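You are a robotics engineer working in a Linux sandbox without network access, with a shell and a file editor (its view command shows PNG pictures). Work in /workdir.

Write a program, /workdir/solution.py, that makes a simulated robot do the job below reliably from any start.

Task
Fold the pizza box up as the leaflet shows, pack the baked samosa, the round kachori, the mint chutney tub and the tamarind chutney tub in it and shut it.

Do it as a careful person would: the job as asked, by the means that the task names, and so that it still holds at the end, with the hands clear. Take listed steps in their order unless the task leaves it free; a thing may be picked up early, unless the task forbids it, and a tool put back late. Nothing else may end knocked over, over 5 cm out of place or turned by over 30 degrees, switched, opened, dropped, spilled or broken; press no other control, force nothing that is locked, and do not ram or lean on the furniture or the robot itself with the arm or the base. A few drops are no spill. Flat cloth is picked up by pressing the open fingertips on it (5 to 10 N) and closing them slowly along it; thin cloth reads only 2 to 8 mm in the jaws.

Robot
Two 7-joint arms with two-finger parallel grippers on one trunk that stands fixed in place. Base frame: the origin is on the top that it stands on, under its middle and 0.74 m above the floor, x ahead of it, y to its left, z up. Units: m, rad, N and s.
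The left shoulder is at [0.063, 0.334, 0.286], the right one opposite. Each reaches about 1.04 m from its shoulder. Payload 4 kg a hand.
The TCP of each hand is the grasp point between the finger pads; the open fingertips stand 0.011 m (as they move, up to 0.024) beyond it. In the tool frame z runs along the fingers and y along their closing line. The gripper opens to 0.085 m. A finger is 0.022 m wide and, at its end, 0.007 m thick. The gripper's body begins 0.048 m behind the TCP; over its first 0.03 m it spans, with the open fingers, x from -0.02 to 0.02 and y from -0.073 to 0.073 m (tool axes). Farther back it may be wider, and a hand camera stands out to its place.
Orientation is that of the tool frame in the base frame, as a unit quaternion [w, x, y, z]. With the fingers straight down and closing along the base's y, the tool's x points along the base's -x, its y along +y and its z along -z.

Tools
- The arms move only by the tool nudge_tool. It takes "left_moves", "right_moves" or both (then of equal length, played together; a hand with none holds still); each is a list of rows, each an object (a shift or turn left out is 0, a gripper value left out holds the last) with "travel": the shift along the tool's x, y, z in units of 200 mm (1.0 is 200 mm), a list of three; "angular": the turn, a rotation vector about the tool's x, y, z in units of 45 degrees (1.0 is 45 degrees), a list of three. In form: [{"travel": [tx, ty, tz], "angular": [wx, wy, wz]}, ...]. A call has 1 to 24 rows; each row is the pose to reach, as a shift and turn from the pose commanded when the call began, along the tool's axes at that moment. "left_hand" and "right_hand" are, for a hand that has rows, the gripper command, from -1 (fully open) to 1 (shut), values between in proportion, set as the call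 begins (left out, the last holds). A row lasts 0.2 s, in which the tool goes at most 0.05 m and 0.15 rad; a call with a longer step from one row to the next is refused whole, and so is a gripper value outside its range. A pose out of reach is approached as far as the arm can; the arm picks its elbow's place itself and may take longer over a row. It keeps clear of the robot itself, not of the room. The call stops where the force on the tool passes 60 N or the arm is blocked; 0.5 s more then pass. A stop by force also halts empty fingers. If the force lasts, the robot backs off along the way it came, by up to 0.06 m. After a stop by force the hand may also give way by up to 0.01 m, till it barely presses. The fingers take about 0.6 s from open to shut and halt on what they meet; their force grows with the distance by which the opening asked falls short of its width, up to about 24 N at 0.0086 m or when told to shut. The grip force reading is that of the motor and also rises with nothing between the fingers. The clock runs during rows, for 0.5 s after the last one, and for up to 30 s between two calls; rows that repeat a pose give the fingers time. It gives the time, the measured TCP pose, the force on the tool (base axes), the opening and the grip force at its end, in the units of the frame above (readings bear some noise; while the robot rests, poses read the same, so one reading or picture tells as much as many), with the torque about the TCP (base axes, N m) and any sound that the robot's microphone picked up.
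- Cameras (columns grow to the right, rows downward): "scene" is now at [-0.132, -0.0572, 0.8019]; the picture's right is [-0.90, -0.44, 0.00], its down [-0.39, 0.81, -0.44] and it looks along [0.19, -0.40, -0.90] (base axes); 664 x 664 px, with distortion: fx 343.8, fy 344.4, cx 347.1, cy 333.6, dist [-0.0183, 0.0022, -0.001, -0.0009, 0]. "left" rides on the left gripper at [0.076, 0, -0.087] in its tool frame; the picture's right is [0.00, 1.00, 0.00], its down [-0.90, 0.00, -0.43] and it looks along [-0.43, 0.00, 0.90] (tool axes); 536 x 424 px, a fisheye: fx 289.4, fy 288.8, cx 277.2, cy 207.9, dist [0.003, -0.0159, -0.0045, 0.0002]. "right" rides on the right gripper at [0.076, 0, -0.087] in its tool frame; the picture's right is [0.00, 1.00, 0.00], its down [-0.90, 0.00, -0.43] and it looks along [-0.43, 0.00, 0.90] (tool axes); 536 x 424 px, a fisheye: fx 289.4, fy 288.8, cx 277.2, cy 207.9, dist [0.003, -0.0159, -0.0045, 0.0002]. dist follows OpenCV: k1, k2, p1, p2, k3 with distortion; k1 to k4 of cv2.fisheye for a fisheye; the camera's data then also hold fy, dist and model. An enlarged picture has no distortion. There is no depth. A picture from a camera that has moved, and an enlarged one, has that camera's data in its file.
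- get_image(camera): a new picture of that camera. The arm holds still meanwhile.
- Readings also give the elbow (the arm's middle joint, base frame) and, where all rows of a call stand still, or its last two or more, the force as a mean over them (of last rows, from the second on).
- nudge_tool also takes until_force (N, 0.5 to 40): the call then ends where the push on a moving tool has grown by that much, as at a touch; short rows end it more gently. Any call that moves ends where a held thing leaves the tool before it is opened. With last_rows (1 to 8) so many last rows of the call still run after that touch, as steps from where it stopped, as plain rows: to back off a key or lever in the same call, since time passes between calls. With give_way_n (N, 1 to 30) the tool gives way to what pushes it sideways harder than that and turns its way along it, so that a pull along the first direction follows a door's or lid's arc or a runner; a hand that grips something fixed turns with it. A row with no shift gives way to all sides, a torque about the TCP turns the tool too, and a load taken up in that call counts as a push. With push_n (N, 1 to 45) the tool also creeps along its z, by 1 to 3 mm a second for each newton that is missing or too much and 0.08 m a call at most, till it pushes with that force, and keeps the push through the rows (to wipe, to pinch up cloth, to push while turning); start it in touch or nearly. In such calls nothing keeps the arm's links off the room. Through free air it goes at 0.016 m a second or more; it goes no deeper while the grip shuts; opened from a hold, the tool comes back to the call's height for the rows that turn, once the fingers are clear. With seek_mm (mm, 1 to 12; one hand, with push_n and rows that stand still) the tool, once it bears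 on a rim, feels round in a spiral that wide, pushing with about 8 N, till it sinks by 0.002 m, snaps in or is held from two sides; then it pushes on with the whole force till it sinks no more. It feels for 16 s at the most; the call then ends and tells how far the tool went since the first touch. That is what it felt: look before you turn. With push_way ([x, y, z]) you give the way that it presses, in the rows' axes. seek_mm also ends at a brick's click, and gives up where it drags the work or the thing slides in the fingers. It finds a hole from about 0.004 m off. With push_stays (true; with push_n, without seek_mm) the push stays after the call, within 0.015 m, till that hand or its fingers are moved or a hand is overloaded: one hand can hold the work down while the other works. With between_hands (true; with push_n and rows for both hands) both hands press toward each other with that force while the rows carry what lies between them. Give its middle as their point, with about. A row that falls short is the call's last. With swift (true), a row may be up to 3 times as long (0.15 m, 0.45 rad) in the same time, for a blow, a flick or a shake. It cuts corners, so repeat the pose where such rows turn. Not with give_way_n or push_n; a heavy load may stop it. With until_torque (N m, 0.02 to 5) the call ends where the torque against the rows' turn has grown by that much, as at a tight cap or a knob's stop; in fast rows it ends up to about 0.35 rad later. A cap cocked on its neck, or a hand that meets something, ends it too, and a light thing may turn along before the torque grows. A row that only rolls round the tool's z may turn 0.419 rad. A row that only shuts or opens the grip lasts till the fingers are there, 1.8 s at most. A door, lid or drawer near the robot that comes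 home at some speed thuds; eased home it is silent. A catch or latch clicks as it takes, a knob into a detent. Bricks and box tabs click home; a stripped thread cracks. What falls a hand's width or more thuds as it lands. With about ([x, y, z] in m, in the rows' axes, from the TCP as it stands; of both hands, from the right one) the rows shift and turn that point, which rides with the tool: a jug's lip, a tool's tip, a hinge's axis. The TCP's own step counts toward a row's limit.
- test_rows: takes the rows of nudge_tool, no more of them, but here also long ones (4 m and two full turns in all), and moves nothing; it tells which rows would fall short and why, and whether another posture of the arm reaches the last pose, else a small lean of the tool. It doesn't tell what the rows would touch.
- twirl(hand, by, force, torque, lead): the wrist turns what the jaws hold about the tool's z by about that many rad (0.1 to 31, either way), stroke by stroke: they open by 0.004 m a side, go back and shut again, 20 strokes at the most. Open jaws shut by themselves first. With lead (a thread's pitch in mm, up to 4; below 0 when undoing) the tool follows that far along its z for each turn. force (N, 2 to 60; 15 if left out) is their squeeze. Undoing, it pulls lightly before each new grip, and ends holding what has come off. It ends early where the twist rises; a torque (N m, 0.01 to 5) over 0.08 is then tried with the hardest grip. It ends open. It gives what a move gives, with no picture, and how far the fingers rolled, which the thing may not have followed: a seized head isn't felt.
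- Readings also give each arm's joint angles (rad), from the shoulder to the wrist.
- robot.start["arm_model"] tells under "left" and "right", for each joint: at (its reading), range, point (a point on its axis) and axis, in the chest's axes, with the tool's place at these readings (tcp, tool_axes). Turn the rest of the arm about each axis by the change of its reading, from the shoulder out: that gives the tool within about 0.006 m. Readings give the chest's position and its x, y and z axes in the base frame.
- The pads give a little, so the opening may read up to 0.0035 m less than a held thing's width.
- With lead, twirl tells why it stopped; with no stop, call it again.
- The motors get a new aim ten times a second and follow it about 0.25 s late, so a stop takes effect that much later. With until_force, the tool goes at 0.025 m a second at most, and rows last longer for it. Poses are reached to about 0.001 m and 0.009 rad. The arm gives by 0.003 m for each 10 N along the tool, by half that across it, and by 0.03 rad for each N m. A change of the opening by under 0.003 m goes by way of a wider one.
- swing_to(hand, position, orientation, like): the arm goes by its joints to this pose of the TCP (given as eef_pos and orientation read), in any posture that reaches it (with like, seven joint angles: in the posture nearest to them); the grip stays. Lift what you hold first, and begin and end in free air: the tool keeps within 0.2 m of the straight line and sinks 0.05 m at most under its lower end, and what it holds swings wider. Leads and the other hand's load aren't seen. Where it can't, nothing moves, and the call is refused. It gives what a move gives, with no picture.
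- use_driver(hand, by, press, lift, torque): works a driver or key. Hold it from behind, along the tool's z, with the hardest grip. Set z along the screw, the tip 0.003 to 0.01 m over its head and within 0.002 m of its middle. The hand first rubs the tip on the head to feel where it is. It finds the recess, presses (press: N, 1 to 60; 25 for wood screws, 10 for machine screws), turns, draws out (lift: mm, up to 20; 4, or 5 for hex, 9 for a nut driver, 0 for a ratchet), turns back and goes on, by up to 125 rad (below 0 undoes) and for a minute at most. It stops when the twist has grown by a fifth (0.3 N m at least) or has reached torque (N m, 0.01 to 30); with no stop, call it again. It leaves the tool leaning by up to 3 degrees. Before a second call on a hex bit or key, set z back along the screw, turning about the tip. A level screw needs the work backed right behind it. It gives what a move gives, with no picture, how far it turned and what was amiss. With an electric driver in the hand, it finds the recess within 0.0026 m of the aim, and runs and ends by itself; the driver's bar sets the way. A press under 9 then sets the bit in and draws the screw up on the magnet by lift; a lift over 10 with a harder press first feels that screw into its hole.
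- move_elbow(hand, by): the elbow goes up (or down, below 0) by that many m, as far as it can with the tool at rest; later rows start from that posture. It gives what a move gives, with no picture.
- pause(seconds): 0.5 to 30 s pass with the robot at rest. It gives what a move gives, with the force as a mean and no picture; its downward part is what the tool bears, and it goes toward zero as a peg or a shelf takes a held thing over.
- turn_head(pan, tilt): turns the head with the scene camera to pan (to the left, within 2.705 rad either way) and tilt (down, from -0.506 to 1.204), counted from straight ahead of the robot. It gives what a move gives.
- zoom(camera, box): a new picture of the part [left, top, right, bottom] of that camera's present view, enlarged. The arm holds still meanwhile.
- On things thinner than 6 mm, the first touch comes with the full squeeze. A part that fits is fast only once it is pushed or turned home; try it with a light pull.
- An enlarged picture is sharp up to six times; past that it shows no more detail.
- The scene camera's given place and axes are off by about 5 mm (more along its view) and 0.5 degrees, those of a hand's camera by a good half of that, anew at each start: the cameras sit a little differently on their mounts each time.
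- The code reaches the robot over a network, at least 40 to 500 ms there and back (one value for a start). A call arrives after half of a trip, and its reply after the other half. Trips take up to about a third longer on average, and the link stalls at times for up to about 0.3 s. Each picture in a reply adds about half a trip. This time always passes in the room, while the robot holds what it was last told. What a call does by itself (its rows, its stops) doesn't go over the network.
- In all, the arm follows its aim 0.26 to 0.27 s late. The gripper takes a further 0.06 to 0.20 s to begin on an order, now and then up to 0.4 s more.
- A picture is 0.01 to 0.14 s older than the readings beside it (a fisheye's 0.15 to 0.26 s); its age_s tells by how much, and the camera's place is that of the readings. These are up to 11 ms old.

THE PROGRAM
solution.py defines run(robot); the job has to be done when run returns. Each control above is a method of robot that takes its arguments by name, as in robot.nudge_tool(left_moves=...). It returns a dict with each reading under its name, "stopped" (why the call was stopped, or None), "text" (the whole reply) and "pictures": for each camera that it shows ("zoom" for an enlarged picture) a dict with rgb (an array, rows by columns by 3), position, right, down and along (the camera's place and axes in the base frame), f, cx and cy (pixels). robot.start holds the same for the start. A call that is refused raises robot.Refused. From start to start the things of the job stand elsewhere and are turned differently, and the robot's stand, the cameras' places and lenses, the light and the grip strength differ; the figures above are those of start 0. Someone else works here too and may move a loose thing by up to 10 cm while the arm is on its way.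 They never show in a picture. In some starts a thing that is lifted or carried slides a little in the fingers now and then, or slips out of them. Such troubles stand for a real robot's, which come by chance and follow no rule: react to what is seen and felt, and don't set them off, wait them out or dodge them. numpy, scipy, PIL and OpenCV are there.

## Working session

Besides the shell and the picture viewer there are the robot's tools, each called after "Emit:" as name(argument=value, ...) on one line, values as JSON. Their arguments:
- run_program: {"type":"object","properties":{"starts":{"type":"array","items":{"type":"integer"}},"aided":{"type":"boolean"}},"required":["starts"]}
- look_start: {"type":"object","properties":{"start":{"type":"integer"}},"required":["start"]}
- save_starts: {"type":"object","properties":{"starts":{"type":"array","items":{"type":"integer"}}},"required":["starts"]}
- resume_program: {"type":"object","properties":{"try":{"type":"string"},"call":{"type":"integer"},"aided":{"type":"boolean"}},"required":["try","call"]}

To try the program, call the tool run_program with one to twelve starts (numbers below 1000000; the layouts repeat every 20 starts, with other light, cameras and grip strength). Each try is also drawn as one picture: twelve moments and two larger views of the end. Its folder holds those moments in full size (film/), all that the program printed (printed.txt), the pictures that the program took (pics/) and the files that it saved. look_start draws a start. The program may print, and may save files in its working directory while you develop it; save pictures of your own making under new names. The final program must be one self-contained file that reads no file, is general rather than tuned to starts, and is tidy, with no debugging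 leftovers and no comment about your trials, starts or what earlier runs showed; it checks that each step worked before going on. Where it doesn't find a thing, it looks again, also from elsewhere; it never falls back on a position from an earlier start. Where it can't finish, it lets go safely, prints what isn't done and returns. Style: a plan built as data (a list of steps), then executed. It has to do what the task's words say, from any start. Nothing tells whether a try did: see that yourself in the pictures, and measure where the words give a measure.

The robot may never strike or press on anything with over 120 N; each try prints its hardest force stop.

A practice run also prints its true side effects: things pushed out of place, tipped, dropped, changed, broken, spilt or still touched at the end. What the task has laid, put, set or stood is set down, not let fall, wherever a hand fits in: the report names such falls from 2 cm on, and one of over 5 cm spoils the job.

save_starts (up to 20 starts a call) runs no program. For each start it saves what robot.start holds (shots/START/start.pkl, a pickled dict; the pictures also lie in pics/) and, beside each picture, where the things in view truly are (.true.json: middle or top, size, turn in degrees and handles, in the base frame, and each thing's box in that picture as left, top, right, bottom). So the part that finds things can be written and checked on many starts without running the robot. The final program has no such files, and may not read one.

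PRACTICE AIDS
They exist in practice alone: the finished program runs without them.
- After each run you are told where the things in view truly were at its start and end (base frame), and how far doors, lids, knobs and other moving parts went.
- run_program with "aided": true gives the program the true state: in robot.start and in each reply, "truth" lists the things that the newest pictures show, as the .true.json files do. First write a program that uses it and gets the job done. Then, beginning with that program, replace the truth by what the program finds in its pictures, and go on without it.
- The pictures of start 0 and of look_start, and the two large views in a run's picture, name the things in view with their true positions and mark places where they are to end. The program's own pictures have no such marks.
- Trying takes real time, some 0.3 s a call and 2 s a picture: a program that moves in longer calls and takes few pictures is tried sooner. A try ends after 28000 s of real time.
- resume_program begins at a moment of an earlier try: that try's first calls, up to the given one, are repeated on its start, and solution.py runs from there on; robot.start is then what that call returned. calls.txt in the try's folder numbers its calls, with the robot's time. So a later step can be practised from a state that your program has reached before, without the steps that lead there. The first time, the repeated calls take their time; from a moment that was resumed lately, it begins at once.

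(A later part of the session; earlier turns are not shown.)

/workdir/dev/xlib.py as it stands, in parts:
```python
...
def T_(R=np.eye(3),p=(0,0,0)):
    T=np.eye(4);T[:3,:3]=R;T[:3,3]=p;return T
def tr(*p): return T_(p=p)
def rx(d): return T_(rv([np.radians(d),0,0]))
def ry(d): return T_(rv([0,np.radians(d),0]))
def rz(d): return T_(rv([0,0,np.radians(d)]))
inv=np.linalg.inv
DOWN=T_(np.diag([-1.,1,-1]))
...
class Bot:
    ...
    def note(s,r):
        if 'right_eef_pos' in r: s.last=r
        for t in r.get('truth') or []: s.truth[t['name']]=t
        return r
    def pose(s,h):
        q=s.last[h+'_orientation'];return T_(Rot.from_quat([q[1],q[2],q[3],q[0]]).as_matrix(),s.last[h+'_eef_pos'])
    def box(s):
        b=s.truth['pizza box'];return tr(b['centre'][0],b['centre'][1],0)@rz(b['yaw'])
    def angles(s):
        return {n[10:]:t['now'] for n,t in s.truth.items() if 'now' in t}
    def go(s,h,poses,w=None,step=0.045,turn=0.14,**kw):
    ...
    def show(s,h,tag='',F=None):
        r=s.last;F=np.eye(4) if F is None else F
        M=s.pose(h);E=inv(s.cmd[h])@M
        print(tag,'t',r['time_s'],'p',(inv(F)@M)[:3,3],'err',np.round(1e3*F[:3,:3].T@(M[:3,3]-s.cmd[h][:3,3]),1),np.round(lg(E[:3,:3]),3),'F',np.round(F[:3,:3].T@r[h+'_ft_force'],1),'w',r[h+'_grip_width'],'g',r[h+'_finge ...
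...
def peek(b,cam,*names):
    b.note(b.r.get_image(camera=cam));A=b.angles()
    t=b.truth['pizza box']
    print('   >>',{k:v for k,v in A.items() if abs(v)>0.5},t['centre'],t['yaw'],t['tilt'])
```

Emit:
run_program(starts=[7], aided=true)

```text
start 7: the program ran to its end; ended at 47 s after 39 calls; force stops 0; side effects: home box is still touched; picture: runs/008_start7/film.png
truly, at the start (base frame, m): pizza box middle [0.18, -0.152, 0.002], turned 169.0 degrees; baked samosa middle [0.145, 0.118, 0.013], turned -156.0 degrees; pizza box inside top [0.18, -0.154, 0.003], turned 169.0 degrees; round kachori middle [0.352, 0.093, 0.014], turned 93.0 degrees; mint chutney tub middle [0.13, 0.218, 0.016], turned 18.0 degrees; tamarind chutney tub middle [0.322, 0.194, 0.016], turned 107.0 degrees; pizza box left front ear middle [0.319, -0.055, 0.002], turned to -0.0 degrees (shut 90.0, open 0.0); pizza box left side middle [0.295, -0.175, 0.002], turned to 0.0 degrees (shut 90.0, open 0.0); rose kulfi cone middle [0.19, 0.34, 0.056], turned 90.0 degrees; pizza box front wall middle [0.204, -0.032, 0.002], turned to -0.0 degrees (shut 90.0, open 0.0); pizza box wall top middle [0.209, -0.004, 0.002], turned to -0.0 degrees (shut 90.0, open 0.0); pizza box left back ear middle [0.271, -0.294, 0.002], turned to 0.0 degrees (shut 90.0, open 0.0); pizza box inner wall middle [0.215, 0.024, 0.002], turned to 0.0 degrees (shut 90.0, open 0.0); mango kulfi cone middle [0.19, 0.405, 0.056], turned 90.0 degrees; pink cone lid middle [0.295, 0.425, 0.01], turned 90.0 degrees; chocolate kulfi cone middle [0.19, 0.47, 0.056], turned 90.0 degrees
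truly, at the end (base frame, m): pizza box middle [0.175, -0.152, 0.002], turned 167.0 degrees; baked samosa middle [0.145, 0.118, 0.013], turned -156.0 degrees; pizza box inside top [0.175, -0.153, 0.003], turned 167.0 degrees; round kachori middle [0.352, 0.093, 0.014], turned 93.0 degrees; mint chutney tub middle [0.13, 0.218, 0.016], turned 18.0 degrees; tamarind chutney tub middle [0.322, 0.194, 0.016], turned 107.0 degrees; pizza box left side middle [0.289, -0.177, 0.002], turned to 0.0 degrees (shut 90.0, open 0.0); pizza box front wall middle [0.202, -0.032, 0.002], turned to 0.0 degrees (shut 90.0, open 0.0); pizza box wall top middle [0.208, -0.004, 0.002], turned to -0.0 degrees (shut 90.0, open 0.0); pizza box left back ear middle [0.263, -0.296, 0.002], turned to 0.0 degrees (shut 90.0, open 0.0); pizza box inner wall middle [0.214, 0.023, 0.002], turned to -0.0 degrees (shut 90.0, open 0.0); pizza box right side middle [0.061, -0.126, 0.002], turned to 0.1 degrees (shut 90.0, open 0.0); pizza box left front ear middle [0.316, -0.058, 0.002], turned to 0.0 degrees (shut 90.0, open 0.0); pizza box right front ear middle [0.088, -0.007, 0.002], turned to 0.0 degrees (shut 90.0, open 0.0); pizza box back wall middle [0.148, -0.271, 0.002], turned to 0.0 degrees (shut 90.0, open 0.0); pizza box right back ear middle [0.034, -0.245, 0.002], turned to 0.0 degrees (shut 90.0, open 0.0)
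truly, parts that move: pizza box left front ear turns from 90 (shut) to 0 (open) degrees: -0 at the start, -0 to -0 on the way, 0 at the end; pizza box left side turns from 90 (shut) to 0 (open) degrees: 0 at the start, 0 to 0 on the way, 0 at the end; pizza box front wall turns from 90 (shut) to 0 (open) degrees: -0 at the start, -0 to -0 on the way, 0 at the end; pizza box wall top turns from 90 (shut) to 0 (open) degrees: -0 at the start, -0 to -0 on the way, -0 at the end; pizza box left back ear turns from 90 (shut) to 0 (open) degrees: 0 at the start, 0 to 0 on the way, 0 at the end; pizza box inner wall turns from 90 (shut) to 0 (open) degrees: 0 at the start, 0 to 0 on the way, -0 at the end; pizza box right side turns from 90 (shut) to 0 (open) degrees: 0 at the start, 0 to 0.1 on the way, 0.1 at the end; pizza box right front ear turns from 90 (shut) to 0 (open) degrees: -0 at the start, -0 to -0 on the way, 0 at the end
   -0.002] F [ 0.1 -0.2  2.3] w 0.0 g 17.8 
push t 13.4 p [0.0605 0.0011 0.024 ] err [3.5 1.1 0.3] [-0.003 -0.01   0.002] F [ 6.8 -2.6  0.9] w 0.0 g 13.9 
30 t 14.9 p [0.052  0.0008 0.0455] err [ 0.4  0.8 -1.2] [-0.002  0.    -0.002] F [ 0.3 -0.6  0.4] w 0.0 g 17.5 
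   >> {} [0.177, -0.152, 0.002] 168.0 0
45 t 16.1 p [0.0458 0.0015 0.0566] err [-0.2  1.5 -1. ] [-0.002  0.    -0.002] F [-0.2  0.4  0.3] w 0.0 g 18.0 
   >> {} [0.177, -0.152, 0.002] 168.0 0
rel t 18.5 p [ 0.0655 -0.0009  0.0249] err [-0.5 -0.9 -1.3] [-0.002  0.002 -0.002] F [-0.5 -0.2  0.4] w 0.0 g 17.5 
   >> {} [0.177, -0.152, 0.002] 168.0 0
   >> {} [0.175, -0.152, 0.002] 167.0 0
60 t 22.2 p [0.031  0.001  0.0557] err [ 0.7  1.  -1.2] [-0.002  0.    -0.002] F [ 0.1 -0.1 -1.4] w 0.0 g 17.9 
   >> {} [0.175, -0.152, 0.002] 167.0 0
back t 24.9 p [ 0.0462 -0.0001  0.0344] err [ 0.  -0.1 -0.6] [-0.002  0.    -0.002] F [0.6 0.8 0.4] w 0.0 g 17.5 
   >> {} [0.175, -0.152, 0.002] 167.0 0
75 t 26.9 p [0.0226 0.0021 0.0599] err [ 0.9  2.1 -0.6] [-0.002  0.    -0.002] F [-0.4  0.2  0.9] w 0.0 g 17.9 
   >> {} [0.175, -0.152, 0.002] 167.0 0
back t 29.0 p [0.0449 0.0005 0.0378] err [-0.4  0.5 -0.2] [-0.002  0.002 -0.002] F [0.7 0.  0.3] w 0.0 g 17.7 
   >> {} [0.175, -0.152, 0.002] 167.0 0
90 t 31.1 p [ 0.0125 -0.0002  0.0623] err [-0.  -0.2  0.6] [-0.002  0.    -0.002] F [-0.  -0.4  0.1] w 0.0 g 18.1 
   >> {} [0.175, -0.152, 0.002] 167.0 0
back t 33.4 p [0.0451 0.0005 0.0412] err [0.9 0.5 0.3] [-0.002  0.002 -0.002] F [ 0.2 -0.7  0.3] w 0.0 g 17.6 
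   >> {} [0.175, -0.152, 0.002] 167.0 0
105 t 35.5 p [ 0.0023 -0.0011  0.0591] err [-0.9 -1.1 -1.4] [-0.002  0.    -0.002] F [-0.1 -0.7  0.2] w 0.0 g 17.8 
   >> {} [0.175, -0.152, 0.002] 167.0 0
back t 37.8 p [0.0388 0.0008 0.0472] err [-0.8  0.8 -1.6] [-0.002  0.002 -0.002] F [-0.2  0.2 -1.2] w 0.0 g 18.0 
   >> {} [0.175, -0.152, 0.002] 167.0 0
120 t 39.9 p [-0.0058  0.0013  0.056 ] err [-0.1  1.3 -0.9] [-0.002  0.    -0.002] F [ 0.1 -0.1 -0.2] w 0.0 g 18.2 
   >> {} [0.175, -0.152, 0.002] 167.0 0
back t 42.1 p [0.0339 0.0005 0.0548] err [ 1.1  0.5 -0.4] [-0.002  0.002 -0.002] F [ 0.5 -0.3 -0.8] w 0.0 g 18.0 
   >> {} [0.175, -0.152, 0.002] 167.0 0
135 t 44.2 p [-0.0141 -0.0009  0.0519] err [-0.7 -0.9  0.7] [-0.002  0.    -0.002] F [-0.5 -0.2  0.3] w 0.0 g 17.9 
   >> {} [0.175, -0.152, 0.002] 167.0 0
back t 46.5 p [0.024  0.0002 0.0606] err [-0.7  0.2  1.1] [-0.002  0.002 -0.002] F [-0.4  0.7 -0.4] w 0.0 g 18.0 
   >> {} [0.175, -0.152, 0.002] 167.0 0
```

```bash
cd /workdir; head -6 runs/008_start7/printed.txt | cut -c1-170; cat > dev/e4.py <<'E'
from PIL import Image
def zoom_at(b,cam,P,half):
    r=b.note(b.r.get_image(camera=cam));c=r['pictures'][cam]
    d=np.array(P)-c['position'];v=np.array([[d@c['right'],d@c['down'],d@c['along']]])
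    K=np.array([[c['f'],0,c['cx']],[0,c['fy'],c['cy']],[0,0,1]])
    uv=cv2.fisheye.projectPoints(v[None],np.zeros(3),np.zeros(3),K,np.array(c['dist']))[0][0,0]
    return b.r.zoom(camera=cam,box=[int(uv[0]-half),int(uv[1]-half*.8),int(uv[0]+half),int(uv[1]+half*.8)])['pictures']['zoom']['rgb']
def run(robot):
    b=Bot(robot)
    P=np.array([0.45,-0.1,0.25])
    C=tr(*P)@rx(-90+25)@rz(90)@DOWN
    # camera axis horizontal, looking along -y at P
    cam=T_(np.array([[0,-0.9025,-0.4307],[1,0,0],[0,-0.4307,0.9025]]),[0.076,0,-0.087])
    want=T_(np.array([[-1,0,0],[0,0,-1],[0,-1,0.]]),P+[0,0.24,0.0])
    ims=[]
    b.go('left',[want@inv(cam)],w=0.085);b.show('left')
    for yaw,w in((90,0.05),(0,0.05),(90,0.0)):
        b.go('right',[tr(*P)@rz(yaw)@DOWN]*3,w=w);b.show('right')
        ims.append(zoom_at(b,'left',P+[0,0,0.01],70))
    ims.append(zoom_at(b,'left',P+[0,0,0.06],170))
    Image.fromarray(np.vstack([np.hstack(ims[:2]),np.hstack(ims[2:])])).save('fing.png')
E
cat dev/xlib.py dev/e4.py > solution.py
```

```text
hold t 4.7 p [ 0.0018 -0.0548  0.0351] err [ 1.8  2.3 -5. ] [ 0.002 -0.003  0.001] F [-0.6 -0.7 -1.3] w 0.0 g 18.7 
hold t 6.3 p [ 0.0003 -0.0555  0.0276] err [0. 0. 0.] [ 0.  0. -0.] F [ 0.4 -0.3  0.9] w 0.0 g 14.1 stopped in row 5 (left hand): the force on the tool changed by as much
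hold t 7.4 p [ 0.0003 -0.0555  0.0271] err [0.  0.  7.5] [-0.    -0.012  0.005] F [ 1.3 -3.2 15.6] w 0.0 g 14.4 
above t 10.5 p [0.0694 0.0008 0.0342] err [-0.6  0.8 -0. ] [-0.002  0.    -0.002] F [ 0.6  0.2 -0.4] w 0.0 g 17.7 
down t 11.7 p [0.0692 0.0012 0.024 ] err [-0.8  1.2  0.8] [-0.002  0.    -0.002] F [ 0.1 -0.2  2.3] w 0.0 g 17.8 
push t 13.4 p [0.0605 0.0011 0.024 ] err [3.5 1.1 0.3] [-0.003 -0.01   0.002] F [ 6.8 -2.6  0.9] w 0.0 g 13.9 
```

Emit:
run_program(starts=[7])

```text
start 7: the program crashed; ended at 17 s after 12 calls; force stops 0; side effects: none; picture: runs/009_start7/film.png
truly, at the start (base frame, m): pizza box middle [0.18, -0.152, 0.002], turned 169.0 degrees; baked samosa middle [0.145, 0.118, 0.013], turned -156.0 degrees; pizza box inside top [0.18, -0.154, 0.003], turned 169.0 degrees; round kachori middle [0.352, 0.093, 0.014], turned 93.0 degrees; mint chutney tub middle [0.13, 0.218, 0.016], turned 18.0 degrees; tamarind chutney tub middle [0.322, 0.194, 0.016], turned 107.0 degrees; pizza box left front ear middle [0.319, -0.055, 0.002], turned to -0.0 degrees (shut 90.0, open 0.0); pizza box left side middle [0.295, -0.175, 0.002], turned to 0.0 degrees (shut 90.0, open 0.0); rose kulfi cone middle [0.19, 0.34, 0.056], turned 90.0 degrees; pizza box front wall middle [0.204, -0.032, 0.002], turned to -0.0 degrees (shut 90.0, open 0.0); pizza box wall top middle [0.209, -0.004, 0.002], turned to -0.0 degrees (shut 90.0, open 0.0); pizza box left back ear middle [0.271, -0.294, 0.002], turned to 0.0 degrees (shut 90.0, open 0.0); pizza box inner wall middle [0.215, 0.024, 0.002], turned to 0.0 degrees (shut 90.0, open 0.0); mango kulfi cone middle [0.19, 0.405, 0.056], turned 90.0 degrees; pink cone lid middle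 [0.295, 0.425, 0.01], turned 90.0 degrees; chocolate kulfi cone middle [0.19, 0.47, 0.056], turned 90.0 degrees
truly, at the end (base frame, m): pizza box middle [0.18, -0.152, 0.002], turned 169.0 degrees; baked samosa middle [0.145, 0.118, 0.013], turned -156.0 degrees; pizza box inside top [0.18, -0.154, 0.003], turned 169.0 degrees; round kachori middle [0.352, 0.093, 0.014], turned 93.0 degrees; mint chutney tub middle [0.13, 0.218, 0.016], turned 18.0 degrees; tamarind chutney tub middle [0.322, 0.194, 0.016], turned 107.0 degrees; pizza box left front ear middle [0.319, -0.055, 0.002], turned to -0.0 degrees (shut 90.0, open 0.0); pizza box left side middle [0.295, -0.175, 0.002], turned to 0.0 degrees (shut 90.0, open 0.0); pizza box inner wall middle [0.215, 0.024, 0.002], turned to 0.0 degrees (shut 90.0, open 0.0); pizza box wall top middle [0.209, -0.004, 0.002], turned to -0.0 degrees (shut 90.0, open 0.0); pizza box front wall middle [0.204, -0.032, 0.002], turned to -0.0 degrees (shut 90.0, open 0.0); pizza box left back ear middle [0.271, -0.294, 0.002], turned to 0.0 degrees (shut 90.0, open 0.0); pizza box back wall middle [0.156, -0.272, 0.002], turned to -0.0 degrees (shut 90.0, open 0.0); pizza box right front ear middle [0.089, -0.009, 0.002], turned to -0.0 degrees (shut 90.0, open 0.0); rose kulfi cone middle [0.19, 0.34, 0.056], turned 90.0 degrees; pizza box left lid wing middle [0.238, -0.411, 0.002], turned to 0.0 degrees (shut 90.0, open 0.0)
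truly, parts that move: pizza box left front ear turns from 90 (shut) to 0 (open) degrees: -0 at the start, -0 to -0 on the way, -0 at the end; pizza box left side turns from 90 (shut) to 0 (open) degrees: 0 at the start, 0 to 0 on the way, 0 at the end; pizza box front wall turns from 90 (shut) to 0 (open) degrees: -0 at the start, -0 to -0 on the way, -0 at the end; pizza box wall top turns from 90 (shut) to 0 (open) degrees: -0 at the start, -0 to -0 on the way, -0 at the end; pizza box left back ear turns from 90 (shut) to 0 (open) degrees: 0 at the start, 0 to 0 on the way, 0 at the end; pizza box inner wall turns from 90 (shut) to 0 (open) degrees: 0 at the start, 0 to 0 on the way, 0 at the end; pizza box back wall turns from 90 (shut) to 0 (open) degrees: -0 at the start, -0 to -0 on the way, -0 at the end; pizza box right front ear turns from 90 (shut) to 0 (open) degrees: -0 at the start, -0 to -0 on the way, -0 at the end
 t 4.9 p [0.4453 0.0365 0.2219] err [0. 0. 0.] [ 0. -0. -0.] F [ 0.7  0.1 -1.1] w 0.0852 g 0.0 stopped in row 17 (left hand): the arm was blocked (upper arm on something outside); the commanded pose is now the measured one
 t 8.6 p [ 0.4474 -0.1     0.2479] err [-2.6  0.  -2.1] [ 0.006 -0.003  0.04 ] F [ 0.   0.4 -0.5] w 0.0502 g 0.1 
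 t 12.4 p [ 0.4481 -0.0984  0.2486] err [-1.9  1.6 -1.4] [-0.002 -0.004  0.036] F [ 0.5 -0.7  0.6] w 0.0503 g 0.1 
 t 16.4 p [ 0.4476 -0.0985  0.248 ] err [-2.4  1.5 -2. ] [ 0.001 -0.001  0.04 ] F [ 1.3 -0.1 -0.3] w 0.0 g 19.3 
Traceback (most recent call last):
  File "solution.py", line 86, in run
    ims.append(zoom_at(b,'left',P+[0,0,0.06],170))
               ~~~~~~~^^^^^^^^^^^^^^^^^^^^^^^^^^^
  File "solution.py", line 73, in zoom_at
    return b.r.zoom(camera=cam,box=[int(uv[0]-half),int(uv[1]-half*.8),int(uv[0]+half),int(uv[1]+half*.8)])['pictures']['zoom']['rgb']
           ~~~~~~~~^^^^^^^^^^^^^^^^^^^^^^^^^^^^^^^^^^^^^^^^^^^^^^^^^^^^^^^^^^^^^^^^^^^^^^^^^^^^^^^^^^^^^^^^
Refused: -7 is not a number from 0 to 424
```

```bash
cd /workdir; ls runs/009_start7/pics | grep png; python3 -c "
import numpy as np,glob
from PIL import Image
f=sorted(glob.glob('runs/009_start7/pics/*zoom.png'))
ims=[np.array(Image.open(x).convert('RGB')) for x in f]+[np.array(Image.open(sorted(glob.glob('runs/009_start7/film/*'))[-1]).convert('RGB').resize((536,424)))]
Image.fromarray(np.vstack([np.hstack(ims[:2]),np.hstack(ims[2:])])).save('my/a.png')
"
```

```text
000_left.png
000_right.png
000_scene.png
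004_left.png
005_zoom.png
007_left.png
008_zoom.png
011_left.png
012_zoom.png
013_left.pngTraceback (most recent call last):
  File "<string>", line 6, in <module>
    Image.fromarray(np.vstack([np.hstack(ims[:2]),np.hstack(ims[2:])])).save('my/a.png')
                                                  ~~~~~~~~~^^^^^^^^^
    return _nx.concatenate(arrs, 1, dtype=dtype, casting=casting)
           ~~~~~~~~~~~~~~~^^^^^^^^^^^^^^^^^^^^^^^^^^^^^^^^^^^^^^^
ValueError: all the input array dimensions except for the concatenation axis must match exactly, but along dimension 0, the array at index 0 has size 536 and the array at index 1 has size 424
```

View /workdir/my/a.png

```text
The path /workdir/my/a.png does not exist. Please provide a valid path.
```

```bash
cd /workdir; cat > dev/mont.py <<'E'
import sys,numpy as np
from PIL import Image,ImageDraw
# usage: mont.py cols size files...
cols=int(sys.argv[1]);S=int(sys.argv[2]);fs=sys.argv[3:]
ims=[Image.open(f).convert('RGB') for f in fs]
ims=[i.resize((S,int(S*i.height/i.width))) for i in ims]
H=max(i.height for i in ims);rows=(len(ims)+cols-1)//cols
M=Image.new('RGB',(cols*S,rows*H))
for k,(i,f) in enumerate(zip(ims,fs)):
    ImageDraw.Draw(i).text((3,3),f.split('/')[-1][:-4],fill=(255,255,0));M.paste(i,(k%cols*S,k//cols*H))
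M.save('/workdir/my/a.png')
E
python3 dev/mont.py 2 536 runs/009_start7/pics/*zoom.png runs/009_start7/film/11*
```

```text
(no output)
```

View /workdir/my/a.png

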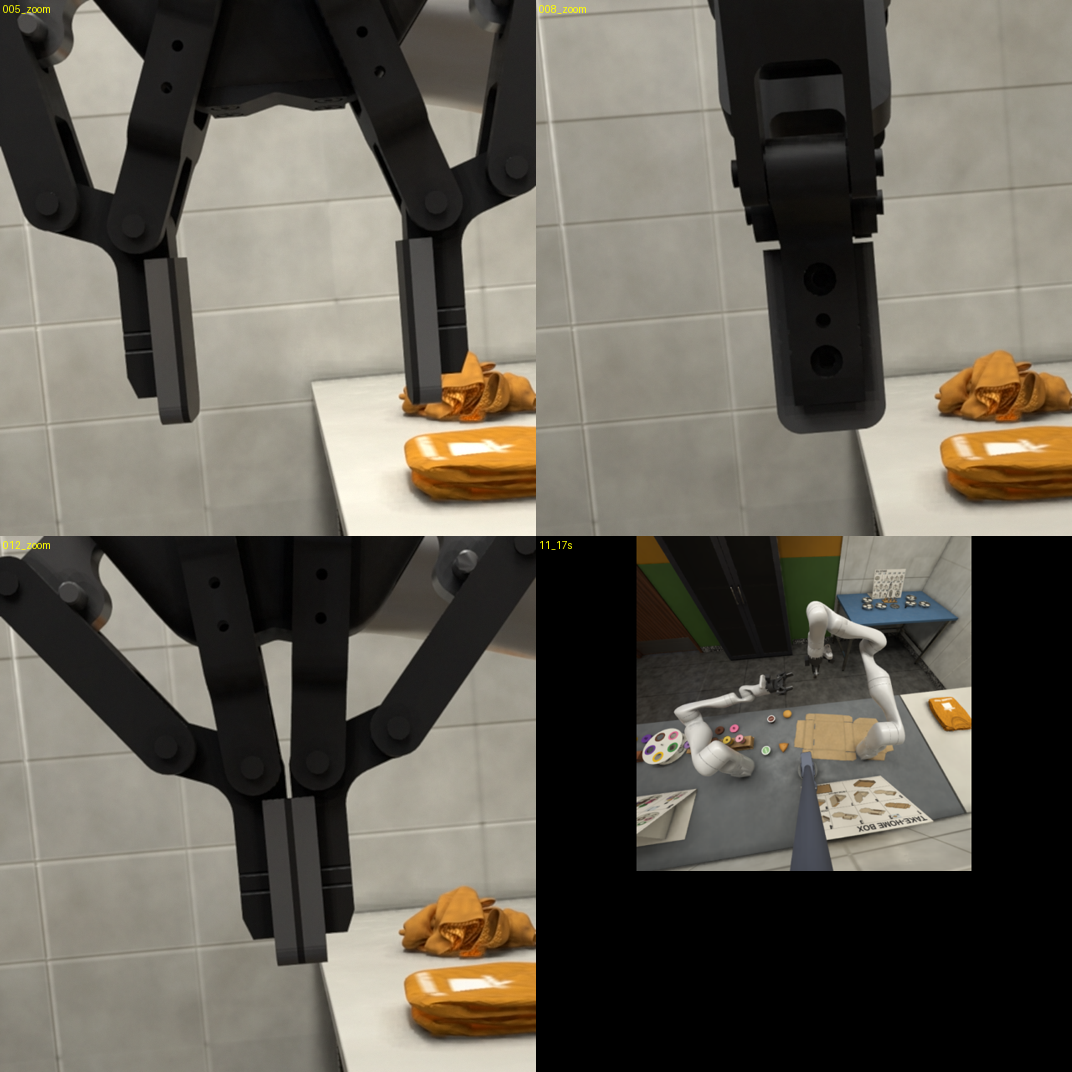

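```bash
cd /workdir; cat > dev/e3.py <<'E'
def run(robot):
    b=Bot(robot);B=b.box();h='right';g='left'
    L=0.051
    hold=B@tr(0.02,-0.04,0.003)@rx(45)@tr(0,0,0.0242)@rz(90)@DOWN
    b.go(g,[tr(0,0,0.15)@hold,tr(0,0,0.02)@hold],w=0.0)
    b.go(g,[tr(0,0,-0.01)@hold],until_force=5,step=0.004)
    b.go(g,[tr(0,0,-0.015)@b.cmd[g]]*2);b.show(g,'hold',B)
    H=B@rz(180)@tr(0.0915,-0.03,0)
    def fing(u,z,lean=0): return H@tr(u,0,z)@ry(lean)@tr(0.0075,0,0.0242)@rz(90)@DOWN
    b.go(h,[fing(L+0.01,0.15),fing(L+0.008,0.01)],w=0.0)
    def arc(th,r,lean=0,hh=0.002): return fing(r*np.cos(np.radians(th))+0.0015*np.sin(np.radians(th)),r*np.sin(np.radians(th))+0.0015-hh,lean)
    for pre in (0.005,0.009,0.013):
        H=b.box()@rz(180)@tr(0.0915,-0.03,0)
        b.go(h,[fing(L+0.008,0.01),fing(L+0.008,-0.001)],step=0.01);b.show(h,'down',H)
        b.go(h,[fing(L-pre,-0.0005)]*2,step=0.004);b.show(h,'push',H)
        b.go(h,[arc(t,L-pre) for t in (5,12)]);b.show(h,'12',H);peek(b,'right')
        b.go(h,[arc(t,L-pre) for t in (20,30)]);b.show(h,'30',H);peek(b,'right')
        if b.angles()['left side']>15: break
    else: return
    for TH in (45,60,75,90,105,120,135):
        b.go(h,[arc(t,L-0.004 if t<50 else 0.038,0,0.004) for t in (TH-10,TH-5,TH,TH)]);b.show(h,str(TH),H);peek(b,'right')
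        b.go(h,[arc(t,0.040,0,0.002) for t in np.arange(TH-5,max(TH-80,14),-10)]);b.show(h,'back',H);peek(b,'right')
E
cat dev/xlib.py dev/e3.py > solution.py
```

```text
(no output)
```

Emit:
run_program(starts=[7], aided=true)

```text
start 7: the program ran to its end; ended at 51 s after 44 calls; force stops 0; side effects: home box is still touched; picture: runs/010_start7/film.png
truly, at the start (base frame, m): pizza box middle [0.18, -0.152, 0.002], turned 169.0 degrees; baked samosa middle [0.145, 0.118, 0.013], turned -156.0 degrees; pizza box inside top [0.18, -0.154, 0.003], turned 169.0 degrees; round kachori middle [0.352, 0.093, 0.014], turned 93.0 degrees; mint chutney tub middle [0.13, 0.218, 0.016], turned 18.0 degrees; tamarind chutney tub middle [0.322, 0.194, 0.016], turned 107.0 degrees; pizza box left front ear middle [0.319, -0.055, 0.002], turned to -0.0 degrees (shut 90.0, open 0.0); pizza box left side middle [0.295, -0.175, 0.002], turned to 0.0 degrees (shut 90.0, open 0.0); rose kulfi cone middle [0.19, 0.34, 0.056], turned 90.0 degrees; pizza box front wall middle [0.204, -0.032, 0.002], turned to -0.0 degrees (shut 90.0, open 0.0); pizza box wall top middle [0.209, -0.004, 0.002], turned to -0.0 degrees (shut 90.0, open 0.0); pizza box left back ear middle [0.271, -0.294, 0.002], turned to 0.0 degrees (shut 90.0, open 0.0); pizza box inner wall middle [0.215, 0.024, 0.002], turned to 0.0 degrees (shut 90.0, open 0.0); mango kulfi cone middle [0.19, 0.405, 0.056], turned 90.0 degrees; pink cone lid middle [0.295, 0.425, 0.01], turned 90.0 degrees; chocolate kulfi cone middle [0.19, 0.47, 0.056], turned 90.0 degrees
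truly, at the end (base frame, m): pizza box middle [0.178, -0.156, 0.002], turned 168.0 degrees; baked samosa middle [0.145, 0.118, 0.013], turned -156.0 degrees; pizza box inside top [0.178, -0.157, 0.003], turned 168.0 degrees; round kachori middle [0.352, 0.093, 0.014], turned 93.0 degrees; mint chutney tub middle [0.13, 0.218, 0.016], turned 18.0 degrees; tamarind chutney tub middle [0.322, 0.194, 0.016], turned 107.0 degrees; pizza box left side middle [0.293, -0.18, 0.004], turned to 5.2 degrees (shut 90.0, open 0.0); pizza box front wall middle [0.204, -0.036, 0.002], turned to 0.0 degrees (shut 90.0, open 0.0); pizza box wall top middle [0.21, -0.008, 0.002], turned to -0.0 degrees (shut 90.0, open 0.0); pizza box left back ear middle [0.267, -0.299, 0.004], turned to 0.0 degrees (shut 90.0, open 0.0); pizza box right side middle [0.064, -0.131, 0.002], turned to 0.1 degrees (shut 90.0, open 0.0); pizza box right front ear middle [0.089, -0.011, 0.002], turned to 0.0 degrees (shut 90.0, open 0.0); pizza box inner wall middle [0.216, 0.02, 0.002], turned to -0.0 degrees (shut 90.0, open 0.0); pizza box left front ear middle [0.318, -0.06, 0.004], turned to 0.0 degrees (shut 90.0, open 0.0); pizza box back wall middle [0.153, -0.275, 0.002], turned to 0.0 degrees (shut 90.0, open 0.0); pizza box right back ear middle [0.038, -0.25, 0.002], turned to 0.0 degrees (shut 90.0, open 0.0)
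truly, parts that move: pizza box left front ear turns from 90 (shut) to 0 (open) degrees: -0 at the start, -0 to -0 on the way, 0 at the end; pizza box left side turns from 90 (shut) to 0 (open) degrees: 0 at the start, 0 to 22.8 on the way, 5.2 at the end; pizza box front wall turns from 90 (shut) to 0 (open) degrees: -0 at the start, -0 to -0 on the way, 0 at the end; pizza box wall top turns from 90 (shut) to 0 (open) degrees: -0 at the start, -0 to -0 on the way, -0 at the end; pizza box left back ear turns from 90 (shut) to 0 (open) degrees: 0 at the start, 0 to 0 on the way, 0 at the end; pizza box inner wall turns from 90 (shut) to 0 (open) degrees: 0 at the start, 0 to 0 on the way, -0 at the end; pizza box right side turns from 90 (shut) to 0 (open) degrees: 0 at the start, 0 to 0.1 on the way, 0.1 at the end; pizza box right front ear turns from 90 (shut) to 0 (open) degrees: -0 at the start, -0 to -0 on the way, 0 at the end
 0.0434] err [ 5.8 -2.1 -1.3] [0.016 0.003 0.002] F [11.6 -2.6 -2.1] w 0.0 g 17.9 
   >> {'left side': 22.8} [0.178, -0.155, 0.002] 168.0 0
45 t 24.6 p [ 0.0422 -0.0002  0.0549] err [ 0.4 -0.2 -0. ] [-0.    -0.003 -0.001] F [0.5 0.8 0.4] w 0.0 g 17.2 
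   >> {'left side': 5.1} [0.178, -0.155, 0.002] 168.0 0
back t 26.1 p [0.0455 0.0015 0.0363] err [-0.1  1.5 -1.1] [-0.002 -0.001 -0.001] F [0.3 0.7 0.3] w 0.0 g 17.8 
   >> {'left side': 5.1} [0.178, -0.155, 0.002] 168.0 0
60 t 27.8 p [0.0276 0.0009 0.0543] err [-0.2  0.9 -0.3] [-0.    -0.003 -0.001] F [-0.9 -0.5 -0.1] w 0.0 g 18.0 
   >> {'left side': 5.1} [0.178, -0.155, 0.002] 168.0 0
back t 29.7 p [0.0459 0.0009 0.0337] err [-0.6  0.9 -0.4] [-0.002 -0.001 -0.004] F [-0.6 -0.   0.7] w 0.0 g 17.5 
   >> {'left side': 5.1} [0.178, -0.155, 0.002] 168.0 0
75 t 31.4 p [0.0191 0.001  0.0587] err [0.3 1.  0.3] [-0.    -0.003 -0.001] F [0.6 0.2 0.3] w 0.0 g 17.6 
   >> {'left side': 5.1} [0.178, -0.155, 0.002] 168.0 0
back t 33.4 p [0.045  0.     0.0368] err [-0.6  0.  -0.6] [-0.002 -0.001 -0.001] F [-0.8 -0.6  0.3] w 0.0 g 18.0 
   >> {'left side': 5.1} [0.178, -0.155, 0.002] 168.0 0
90 t 35.1 p [ 0.0082 -0.0003  0.0594] err [-0.8 -0.3 -0.3] [-0.    -0.003 -0.004] F [-0.4 -0.2  0.4] w 0.0 g 17.3 
   >> {'left side': 5.1} [0.178, -0.155, 0.002] 168.0 0
back t 37.6 p [0.0467 0.0006 0.033 ] err [ 0.2  0.6 -1.1] [-0.002 -0.001 -0.004] F [0.1 0.7 0.3] w 0.0 g 17.6 
   >> {'left side': 5.1} [0.178, -0.156, 0.002] 168.0 0
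105 t 39.5 p [-0.0011  0.0002  0.0588] err [-0.3  0.2  0.4] [-0.    -0.003 -0.001] F [-1.1 -0.7  0.2] w 0.0 g 17.6 
   >> {'left side': 5.1} [0.178, -0.156, 0.002] 168.0 0
back t 42.0 p [0.0427 0.0005 0.0435] err [-0.2  0.5 -0.2] [-0.002 -0.001 -0.001] F [ 0.5 -0.6 -0.2] w 0.0 g 17.0 
   >> {'left side': 5.1} [0.178, -0.156, 0.002] 168.0 0
120 t 43.8 p [-0.0099 -0.0005  0.0556] err [ 0.3 -0.5  1. ] [-0.    -0.003 -0.004] F [-1.5 -0.2  0.3] w 0.0 g 17.4 
   >> {'left side': 5.1} [0.178, -0.156, 0.002] 168.0 0
back t 46.4 p [0.0378 0.0007 0.0528] err [1.  0.7 0.8] [-0.002 -0.001 -0.001] F [-1.  -0.5 -0.3] w 0.0 g 16.8 
   >> {'left side': 5.1} [0.178, -0.156, 0.002] 168.0 0
135 t 48.3 p [-0.0179  0.0019  0.0494] err [0.4 1.9 0.8] [ 0.001 -0.002 -0.001] F [ 1.1 -0.7 -0.1] w 0.0 g 17.9 
   >> {'left side': 5.1} [0.178, -0.156, 0.002] 168.0 0
back t 50.8 p [0.0293 0.0014 0.0585] err [0.5 1.4 0.2] [-0.002 -0.001 -0.001] F [-0.8  0.1  0.1] w 0.0 g 17.5 
   >> {'left side': 5.2} [0.178, -0.156, 0.002] 168.0 0
```

```bash
cd /workdir; head -16 runs/010_start7/printed.txt | cut -c1-170
```

```text
hold t 8.0 p [ 0.0197 -0.0545  0.0268] err [-0.3  1.6 14.2] [ 0.001 -0.023  0.004] F [ 3.8 -7.6 30.6] w 0.0 g 14.4 
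down t 12.9 p [0.0658 0.0004 0.024 ] err [-0.7  0.4  0.8] [-0.    -0.003  0.002] F [-0.1 -0.   0.4] w 0.0 g 17.5 
push t 14.5 p [0.0561 0.0008 0.0238] err [2.6 0.8 0.1] [ 0.008 -0.004  0.005] F [ 7.2 -0.9  0.8] w 0.0 g 17.3 
12 t 15.6 p [ 0.055  -0.0003  0.0319] err [ 2.2 -0.3 -1.4] [ 0.007 -0.002  0.005] F [ 5.8 -0.6 -1.7] w 0.0 g 17.7 
   >> {'left side': 8.8} [0.18, -0.155, 0.002] 169.0 0
30 t 16.9 p [0.0474 0.0013 0.0468] err [-0.7  1.3  0.1] [ 0.001 -0.002  0.003] F [ 0.7  0.  -0.1] w 0.0 g 17.4 
   >> {} [0.179, -0.155, 0.002] 168.0 0
down t 18.8 p [ 0.0667 -0.0001  0.0238] err [ 0.2 -0.1  0.6] [-0.    -0.003 -0.004] F [-0.4 -1.7  6.6] w 0.0 g 17.4 
push t 20.6 p [ 0.0559 -0.0005  0.0241] err [ 6.4 -0.5  0.4] [ 0.016 -0.     0.002] F [12.  -2.2  2.1] w 0.0 g 17.1 
12 t 21.7 p [ 0.0542 -0.0014  0.0307] err [ 5.3 -1.4 -1.7] [0.014 0.001 0.   ] F [11.7 -2.2 -1.6] w 0.0 g 17.7 
   >> {'left side': 7.8} [0.178, -0.155, 0.002] 168.0 0
30 t 23.0 p [ 0.0504 -0.0021  0.0434] err [ 5.8 -2.1 -1.3] [0.016 0.003 0.002] F [11.6 -2.6 -2.1] w 0.0 g 17.9 
   >> {'left side': 22.8} [0.178, -0.155, 0.002] 168.0 0
45 t 24.6 p [ 0.0422 -0.0002  0.0549] err [ 0.4 -0.2 -0. ] [-0.    -0.003 -0.001] F [0.5 0.8 0.4] w 0.0 g 17.2 
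   >> {'left side': 5.1} [0.178, -0.155, 0.002] 168.0 0
back t 26.1 p [0.0455 0.0015 0.0363] err [-0.1  1.5 -1.1] [-0.002 -0.001 -0.001] F [0.3 0.7 0.3] w 0.0 g 17.8 
```

```bash
cd /workdir; cat > dev/e3.py <<'E'
def run(robot):
    b=Bot(robot);B=b.box();h='right';g='left'
    L=0.051
    hold=B@tr(0.02,-0.04,0.003)@rx(45)@tr(0,0,0.0242)@rz(90)@DOWN
    b.go(g,[tr(0,0,0.15)@hold,tr(0,0,0.02)@hold],w=0.0)
    b.go(g,[tr(0,0,-0.01)@hold],until_force=5,step=0.004)
    b.go(g,[tr(0,0,-0.015)@b.cmd[g]]*2)
    H=B@rz(180)@tr(0.0915,-0.03,0)
    def fing(u,z,lean=0): return H@tr(u,0,z)@ry(lean)@tr(0.0075,0,0.0242)@rz(90)@DOWN
    b.go(h,[fing(L+0.01,0.15),fing(L+0.008,0.01)],w=0.0)
    def edge(th,pre,hh): return fing(L*np.cos(np.radians(th))+0.0015*np.sin(np.radians(th))-pre,L*np.sin(np.radians(th))+0.0015-hh)
    def arc(th,r): return fing(r*np.cos(np.radians(th))+0.0015*np.sin(np.radians(th)),r*np.sin(np.radians(th))+0.0015)
    def rep(tag):
        b.note(b.r.get_image(camera='right'));a=b.angles()['left side'];F=H[:3,:3].T@b.last['right_ft_force']
        p=(inv(H)@b.pose(h)@tr(0,0,0.0242))[:3,3]
        print(tag,a,'F',F.round(1),'tip',p.round(4),'Ft %.1f'%(F[0]*np.sin(np.radians(a))-F[2]*np.cos(np.radians(a))))
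    pre=0.010
    b.go(h,[fing(L+0.008,0.01),fing(L+0.008,-0.001)],step=0.01)
    b.go(h,[fing(L-pre,-0.0005)],step=0.006)
    b.go(h,[edge(t,pre,0.002) for t in (5,12,20,30,30,30)]);rep('30')
    b.go(h,[edge(t,pre,0.003) for t in (38,45,45,45)]);rep('45')
    b.go(h,[edge(t,0.008,0.005) for t in (52,60,60,60)]);rep('60')
    for TH in (75,90,105,120,135,150):
        b.go(h,[arc(t,0.040) for t in (TH-5,TH,TH,TH)]);rep(TH)
        b.go(h,[arc(t,0.038) for t in np.arange(TH-5,max(TH-85,20),-8)]);rep('back')
E
cat dev/xlib.py dev/e3.py > solution.py
```

```text
(no output)
```

Emit:
run_program(starts=[7], aided=true)

```text
start 7: the program ran to its end; ended at 47 s after 36 calls; force stops 0; side effects: home box is still touched; picture: runs/011_start7/film.png
truly, at the start (base frame, m): pizza box middle [0.18, -0.152, 0.002], turned 169.0 degrees; baked samosa middle [0.145, 0.118, 0.013], turned -156.0 degrees; pizza box inside top [0.18, -0.154, 0.003], turned 169.0 degrees; round kachori middle [0.352, 0.093, 0.014], turned 93.0 degrees; mint chutney tub middle [0.13, 0.218, 0.016], turned 18.0 degrees; tamarind chutney tub middle [0.322, 0.194, 0.016], turned 107.0 degrees; pizza box left front ear middle [0.319, -0.055, 0.002], turned to -0.0 degrees (shut 90.0, open 0.0); pizza box left side middle [0.295, -0.175, 0.002], turned to 0.0 degrees (shut 90.0, open 0.0); rose kulfi cone middle [0.19, 0.34, 0.056], turned 90.0 degrees; pizza box front wall middle [0.204, -0.032, 0.002], turned to -0.0 degrees (shut 90.0, open 0.0); pizza box wall top middle [0.209, -0.004, 0.002], turned to -0.0 degrees (shut 90.0, open 0.0); pizza box left back ear middle [0.271, -0.294, 0.002], turned to 0.0 degrees (shut 90.0, open 0.0); pizza box inner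 wall middle [0.215, 0.024, 0.002], turned to 0.0 degrees (shut 90.0, open 0.0); mango kulfi cone middle [0.19, 0.405, 0.056], turned 90.0 degrees; pink cone lid middle [0.295, 0.425, 0.01], turned 90.0 degrees; chocolate kulfi cone middle [0.19, 0.47, 0.056], turned 90.0 degrees
truly, at the end (base frame, m): pizza box middle [0.178, -0.156, 0.002], turned 168.0 degrees; baked samosa middle [0.145, 0.118, 0.013], turned -156.0 degrees; pizza box inside top [0.178, -0.157, 0.003], turned 168.0 degrees; round kachori middle [0.352, 0.093, 0.014], turned 93.0 degrees; mint chutney tub middle [0.13, 0.218, 0.016], turned 18.0 degrees; tamarind chutney tub middle [0.322, 0.194, 0.016], turned 107.0 degrees; pizza box left side middle [0.291, -0.179, 0.011], turned to 22.5 degrees (shut 90.0, open 0.0); pizza box front wall middle [0.203, -0.036, 0.002], turned to 0.0 degrees (shut 90.0, open 0.0); pizza box wall top middle [0.209, -0.008, 0.002], turned to -0.0 degrees (shut 90.0, open 0.0); pizza box left back ear middle [0.266, -0.298, 0.011], turned to 0.1 degrees (shut 90.0, open 0.0); pizza box right side middle [0.063, -0.131, 0.002], turned to 0.1 degrees (shut 90.0, open 0.0); pizza box right front ear middle [0.089, -0.012, 0.002], turned to 0.0 degrees (shut 90.0, open 0.0); pizza box inner wall middle [0.215, 0.02, 0.002], turned to -0.0 degrees (shut 90.0, open 0.0); pizza box left front ear middle [0.316, -0.06, 0.011], turned to 0.0 degrees (shut 90.0, open 0.0); pizza box back wall middle [0.153, -0.275, 0.002], turned to 0.1 degrees (shut 90.0, open 0.0); pizza box right back ear middle [0.039, -0.251, 0.002], turned to 0.1 degrees (shut 90.0, open 0.0)
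truly, parts that move: pizza box left front ear turns from 90 (shut) to 0 (open) degrees: -0 at the start, -0 to -0 on the way, 0 at the end; pizza box left side turns from 90 (shut) to 0 (open) degrees: 0 at the start, 0 to 62.5 on the way, 22.5 at the end; pizza box front wall turns from 90 (shut) to 0 (open) degrees: -0 at the start, -0 to -0 on the way, 0 at the end; pizza box wall top turns from 90 (shut) to 0 (open) degrees: -0 at the start, -0 to -0 on the way, -0 at the end; pizza box left back ear turns from 90 (shut) to 0 (open) degrees: 0 at the start, 0 to 0.1 on the way, 0.1 at the end; pizza box inner wall turns from 90 (shut) to 0 (open) degrees: 0 at the start, 0 to 0 on the way, -0 at the end; pizza box right side turns from 90 (shut) to 0 (open) degrees: 0 at the start, 0 to 0.1 on the way, 0.1 at the end; pizza box right front ear turns from 90 (shut) to 0 (open) degrees: -0 at the start, -0 to -0 on the way, 0 at the end
30 28.4 F [11.8 -1.7  1.3] tip [ 0.0476 -0.0012  0.0243] Ft 4.5
45 44.1 F [10.5 -4.7  3.9] tip [ 0.0386 -0.0008  0.036 ] Ft 4.5
60 55.8 F [ 8.5 -2.6  6.8] tip [ 0.0304 -0.0008  0.0424] Ft 3.2
75 62.5 F [13.2 -2.7 14.6] tip [ 0.0254 -0.0007  0.0449] Ft 4.9
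back 14.6 F [-1.4 -0.1  1.4] tip [0.0416 0.0002 0.0151] Ft -1.7
90 22.5 F [0.6 0.5 0.3] tip [0.0092 0.0009 0.0401] Ft -0.0
back 15.6 F [ 1.  -0.6  1.3] tip [0.0445 0.0004 0.0159] Ft -1.0
105 22.5 F [-0.1 -0.2 -0.1] tip [-0.001   0.0025  0.0399] Ft 0.1
back 20.3 F [-0.8 -0.7  0.3] tip [0.0421 0.0009 0.02  ] Ft -0.6
120 22.5 F [-0.6 -0.3  0.2] tip [-0.0114 -0.0002  0.0383] Ft -0.4
back 22.5 F [ 0.8 -0.3 -0.1] tip [0.0371 0.0007 0.0273] Ft 0.4
135 22.5 F [-0.1  0.1 -0.4] tip [-0.0212 -0.0003  0.0294] Ft 0.3
back 22.5 F [ 0.3 -0.7  0. ] tip [0.0287 0.0001 0.033 ] Ft 0.1
150 22.5 F [ 1.2 -0.3 -0.1] tip [-0.0259  0.0013  0.0197] Ft 0.5
back 22.5 F [ 0.2 -0.3  0.8] tip [ 0.0209 -0.0001  0.0381] Ft -0.7
```

```bash
cd /workdir; cat > dev/e3.py <<'E'
def run(robot):
    b=Bot(robot);b.note(b.r.get_image(camera='right'));B=b.box();h='right';g='left'
    L=0.051
    b.go(g,[tr(0,0,0.02)@b.cmd[g]])
    hold=B@tr(0.04,-0.04,0.003)@rx(45)@tr(0,0,0.0242)@rz(90)@DOWN
    b.go(g,[tr(0,0,0.02)@hold,tr(0,0,-0.008)@hold],step=0.01)
    H=B@rz(180)@tr(0.0915,-0.03,0)
    def fing(u,z,lean=0): return H@tr(u,0,z)@ry(lean)@tr(0.011,0,0.0242)@DOWN
    def edge(th,pre,hh): return fing(L*np.cos(np.radians(th))+0.0015*np.sin(np.radians(th))-pre,L*np.sin(np.radians(th))+0.0015-hh)
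    def arc(th,r): return fing(r*np.cos(np.radians(th))+0.0015*np.sin(np.radians(th)),r*np.sin(np.radians(th))+0.0015)
    def rep(tag):
        b.note(b.r.get_image(camera='right'));a=b.angles()['left side'];F=H[:3,:3].T@b.last['right_ft_force']
        p=(inv(H)@b.pose(h)@tr(0,0,0.0242))[:3,3]
        print(tag,a,'F',F.round(1),'tip',p.round(4),'Ft %.1f'%(F[0]*np.sin(np.radians(a))-F[2]*np.cos(np.radians(a))))
    b.go(h,[tr(0,0,0.04)@b.cmd[h],fing(L+0.01,0.07)])
    for TH in (75,90,105,120,135,150,170):
        t0=b.angles()['left side']
        hh=min(0.012,L*np.sin(np.radians(t0))-0.002)
        b.go(h,[fing(L+0.01,0.07),edge(t0,-0.006,hh)]+[edge(t,0.004,hh) if t<92 else arc(t+3,0.040) for t in list(np.arange(t0,TH,10))+[TH]*3]);rep(TH)
        b.go(h,[edge(t,-0.001,hh) if t<92 else arc(t,0.040) for t in np.arange(TH-8,t0,-10)]+[edge(t0,-0.008,hh),fing(L+0.01,0.07)]);rep('back')
    b.note(robot.pause(seconds=20));rep('later')
E
cat dev/xlib.py dev/e3.py > solution.py
```

```text
(no output)
```

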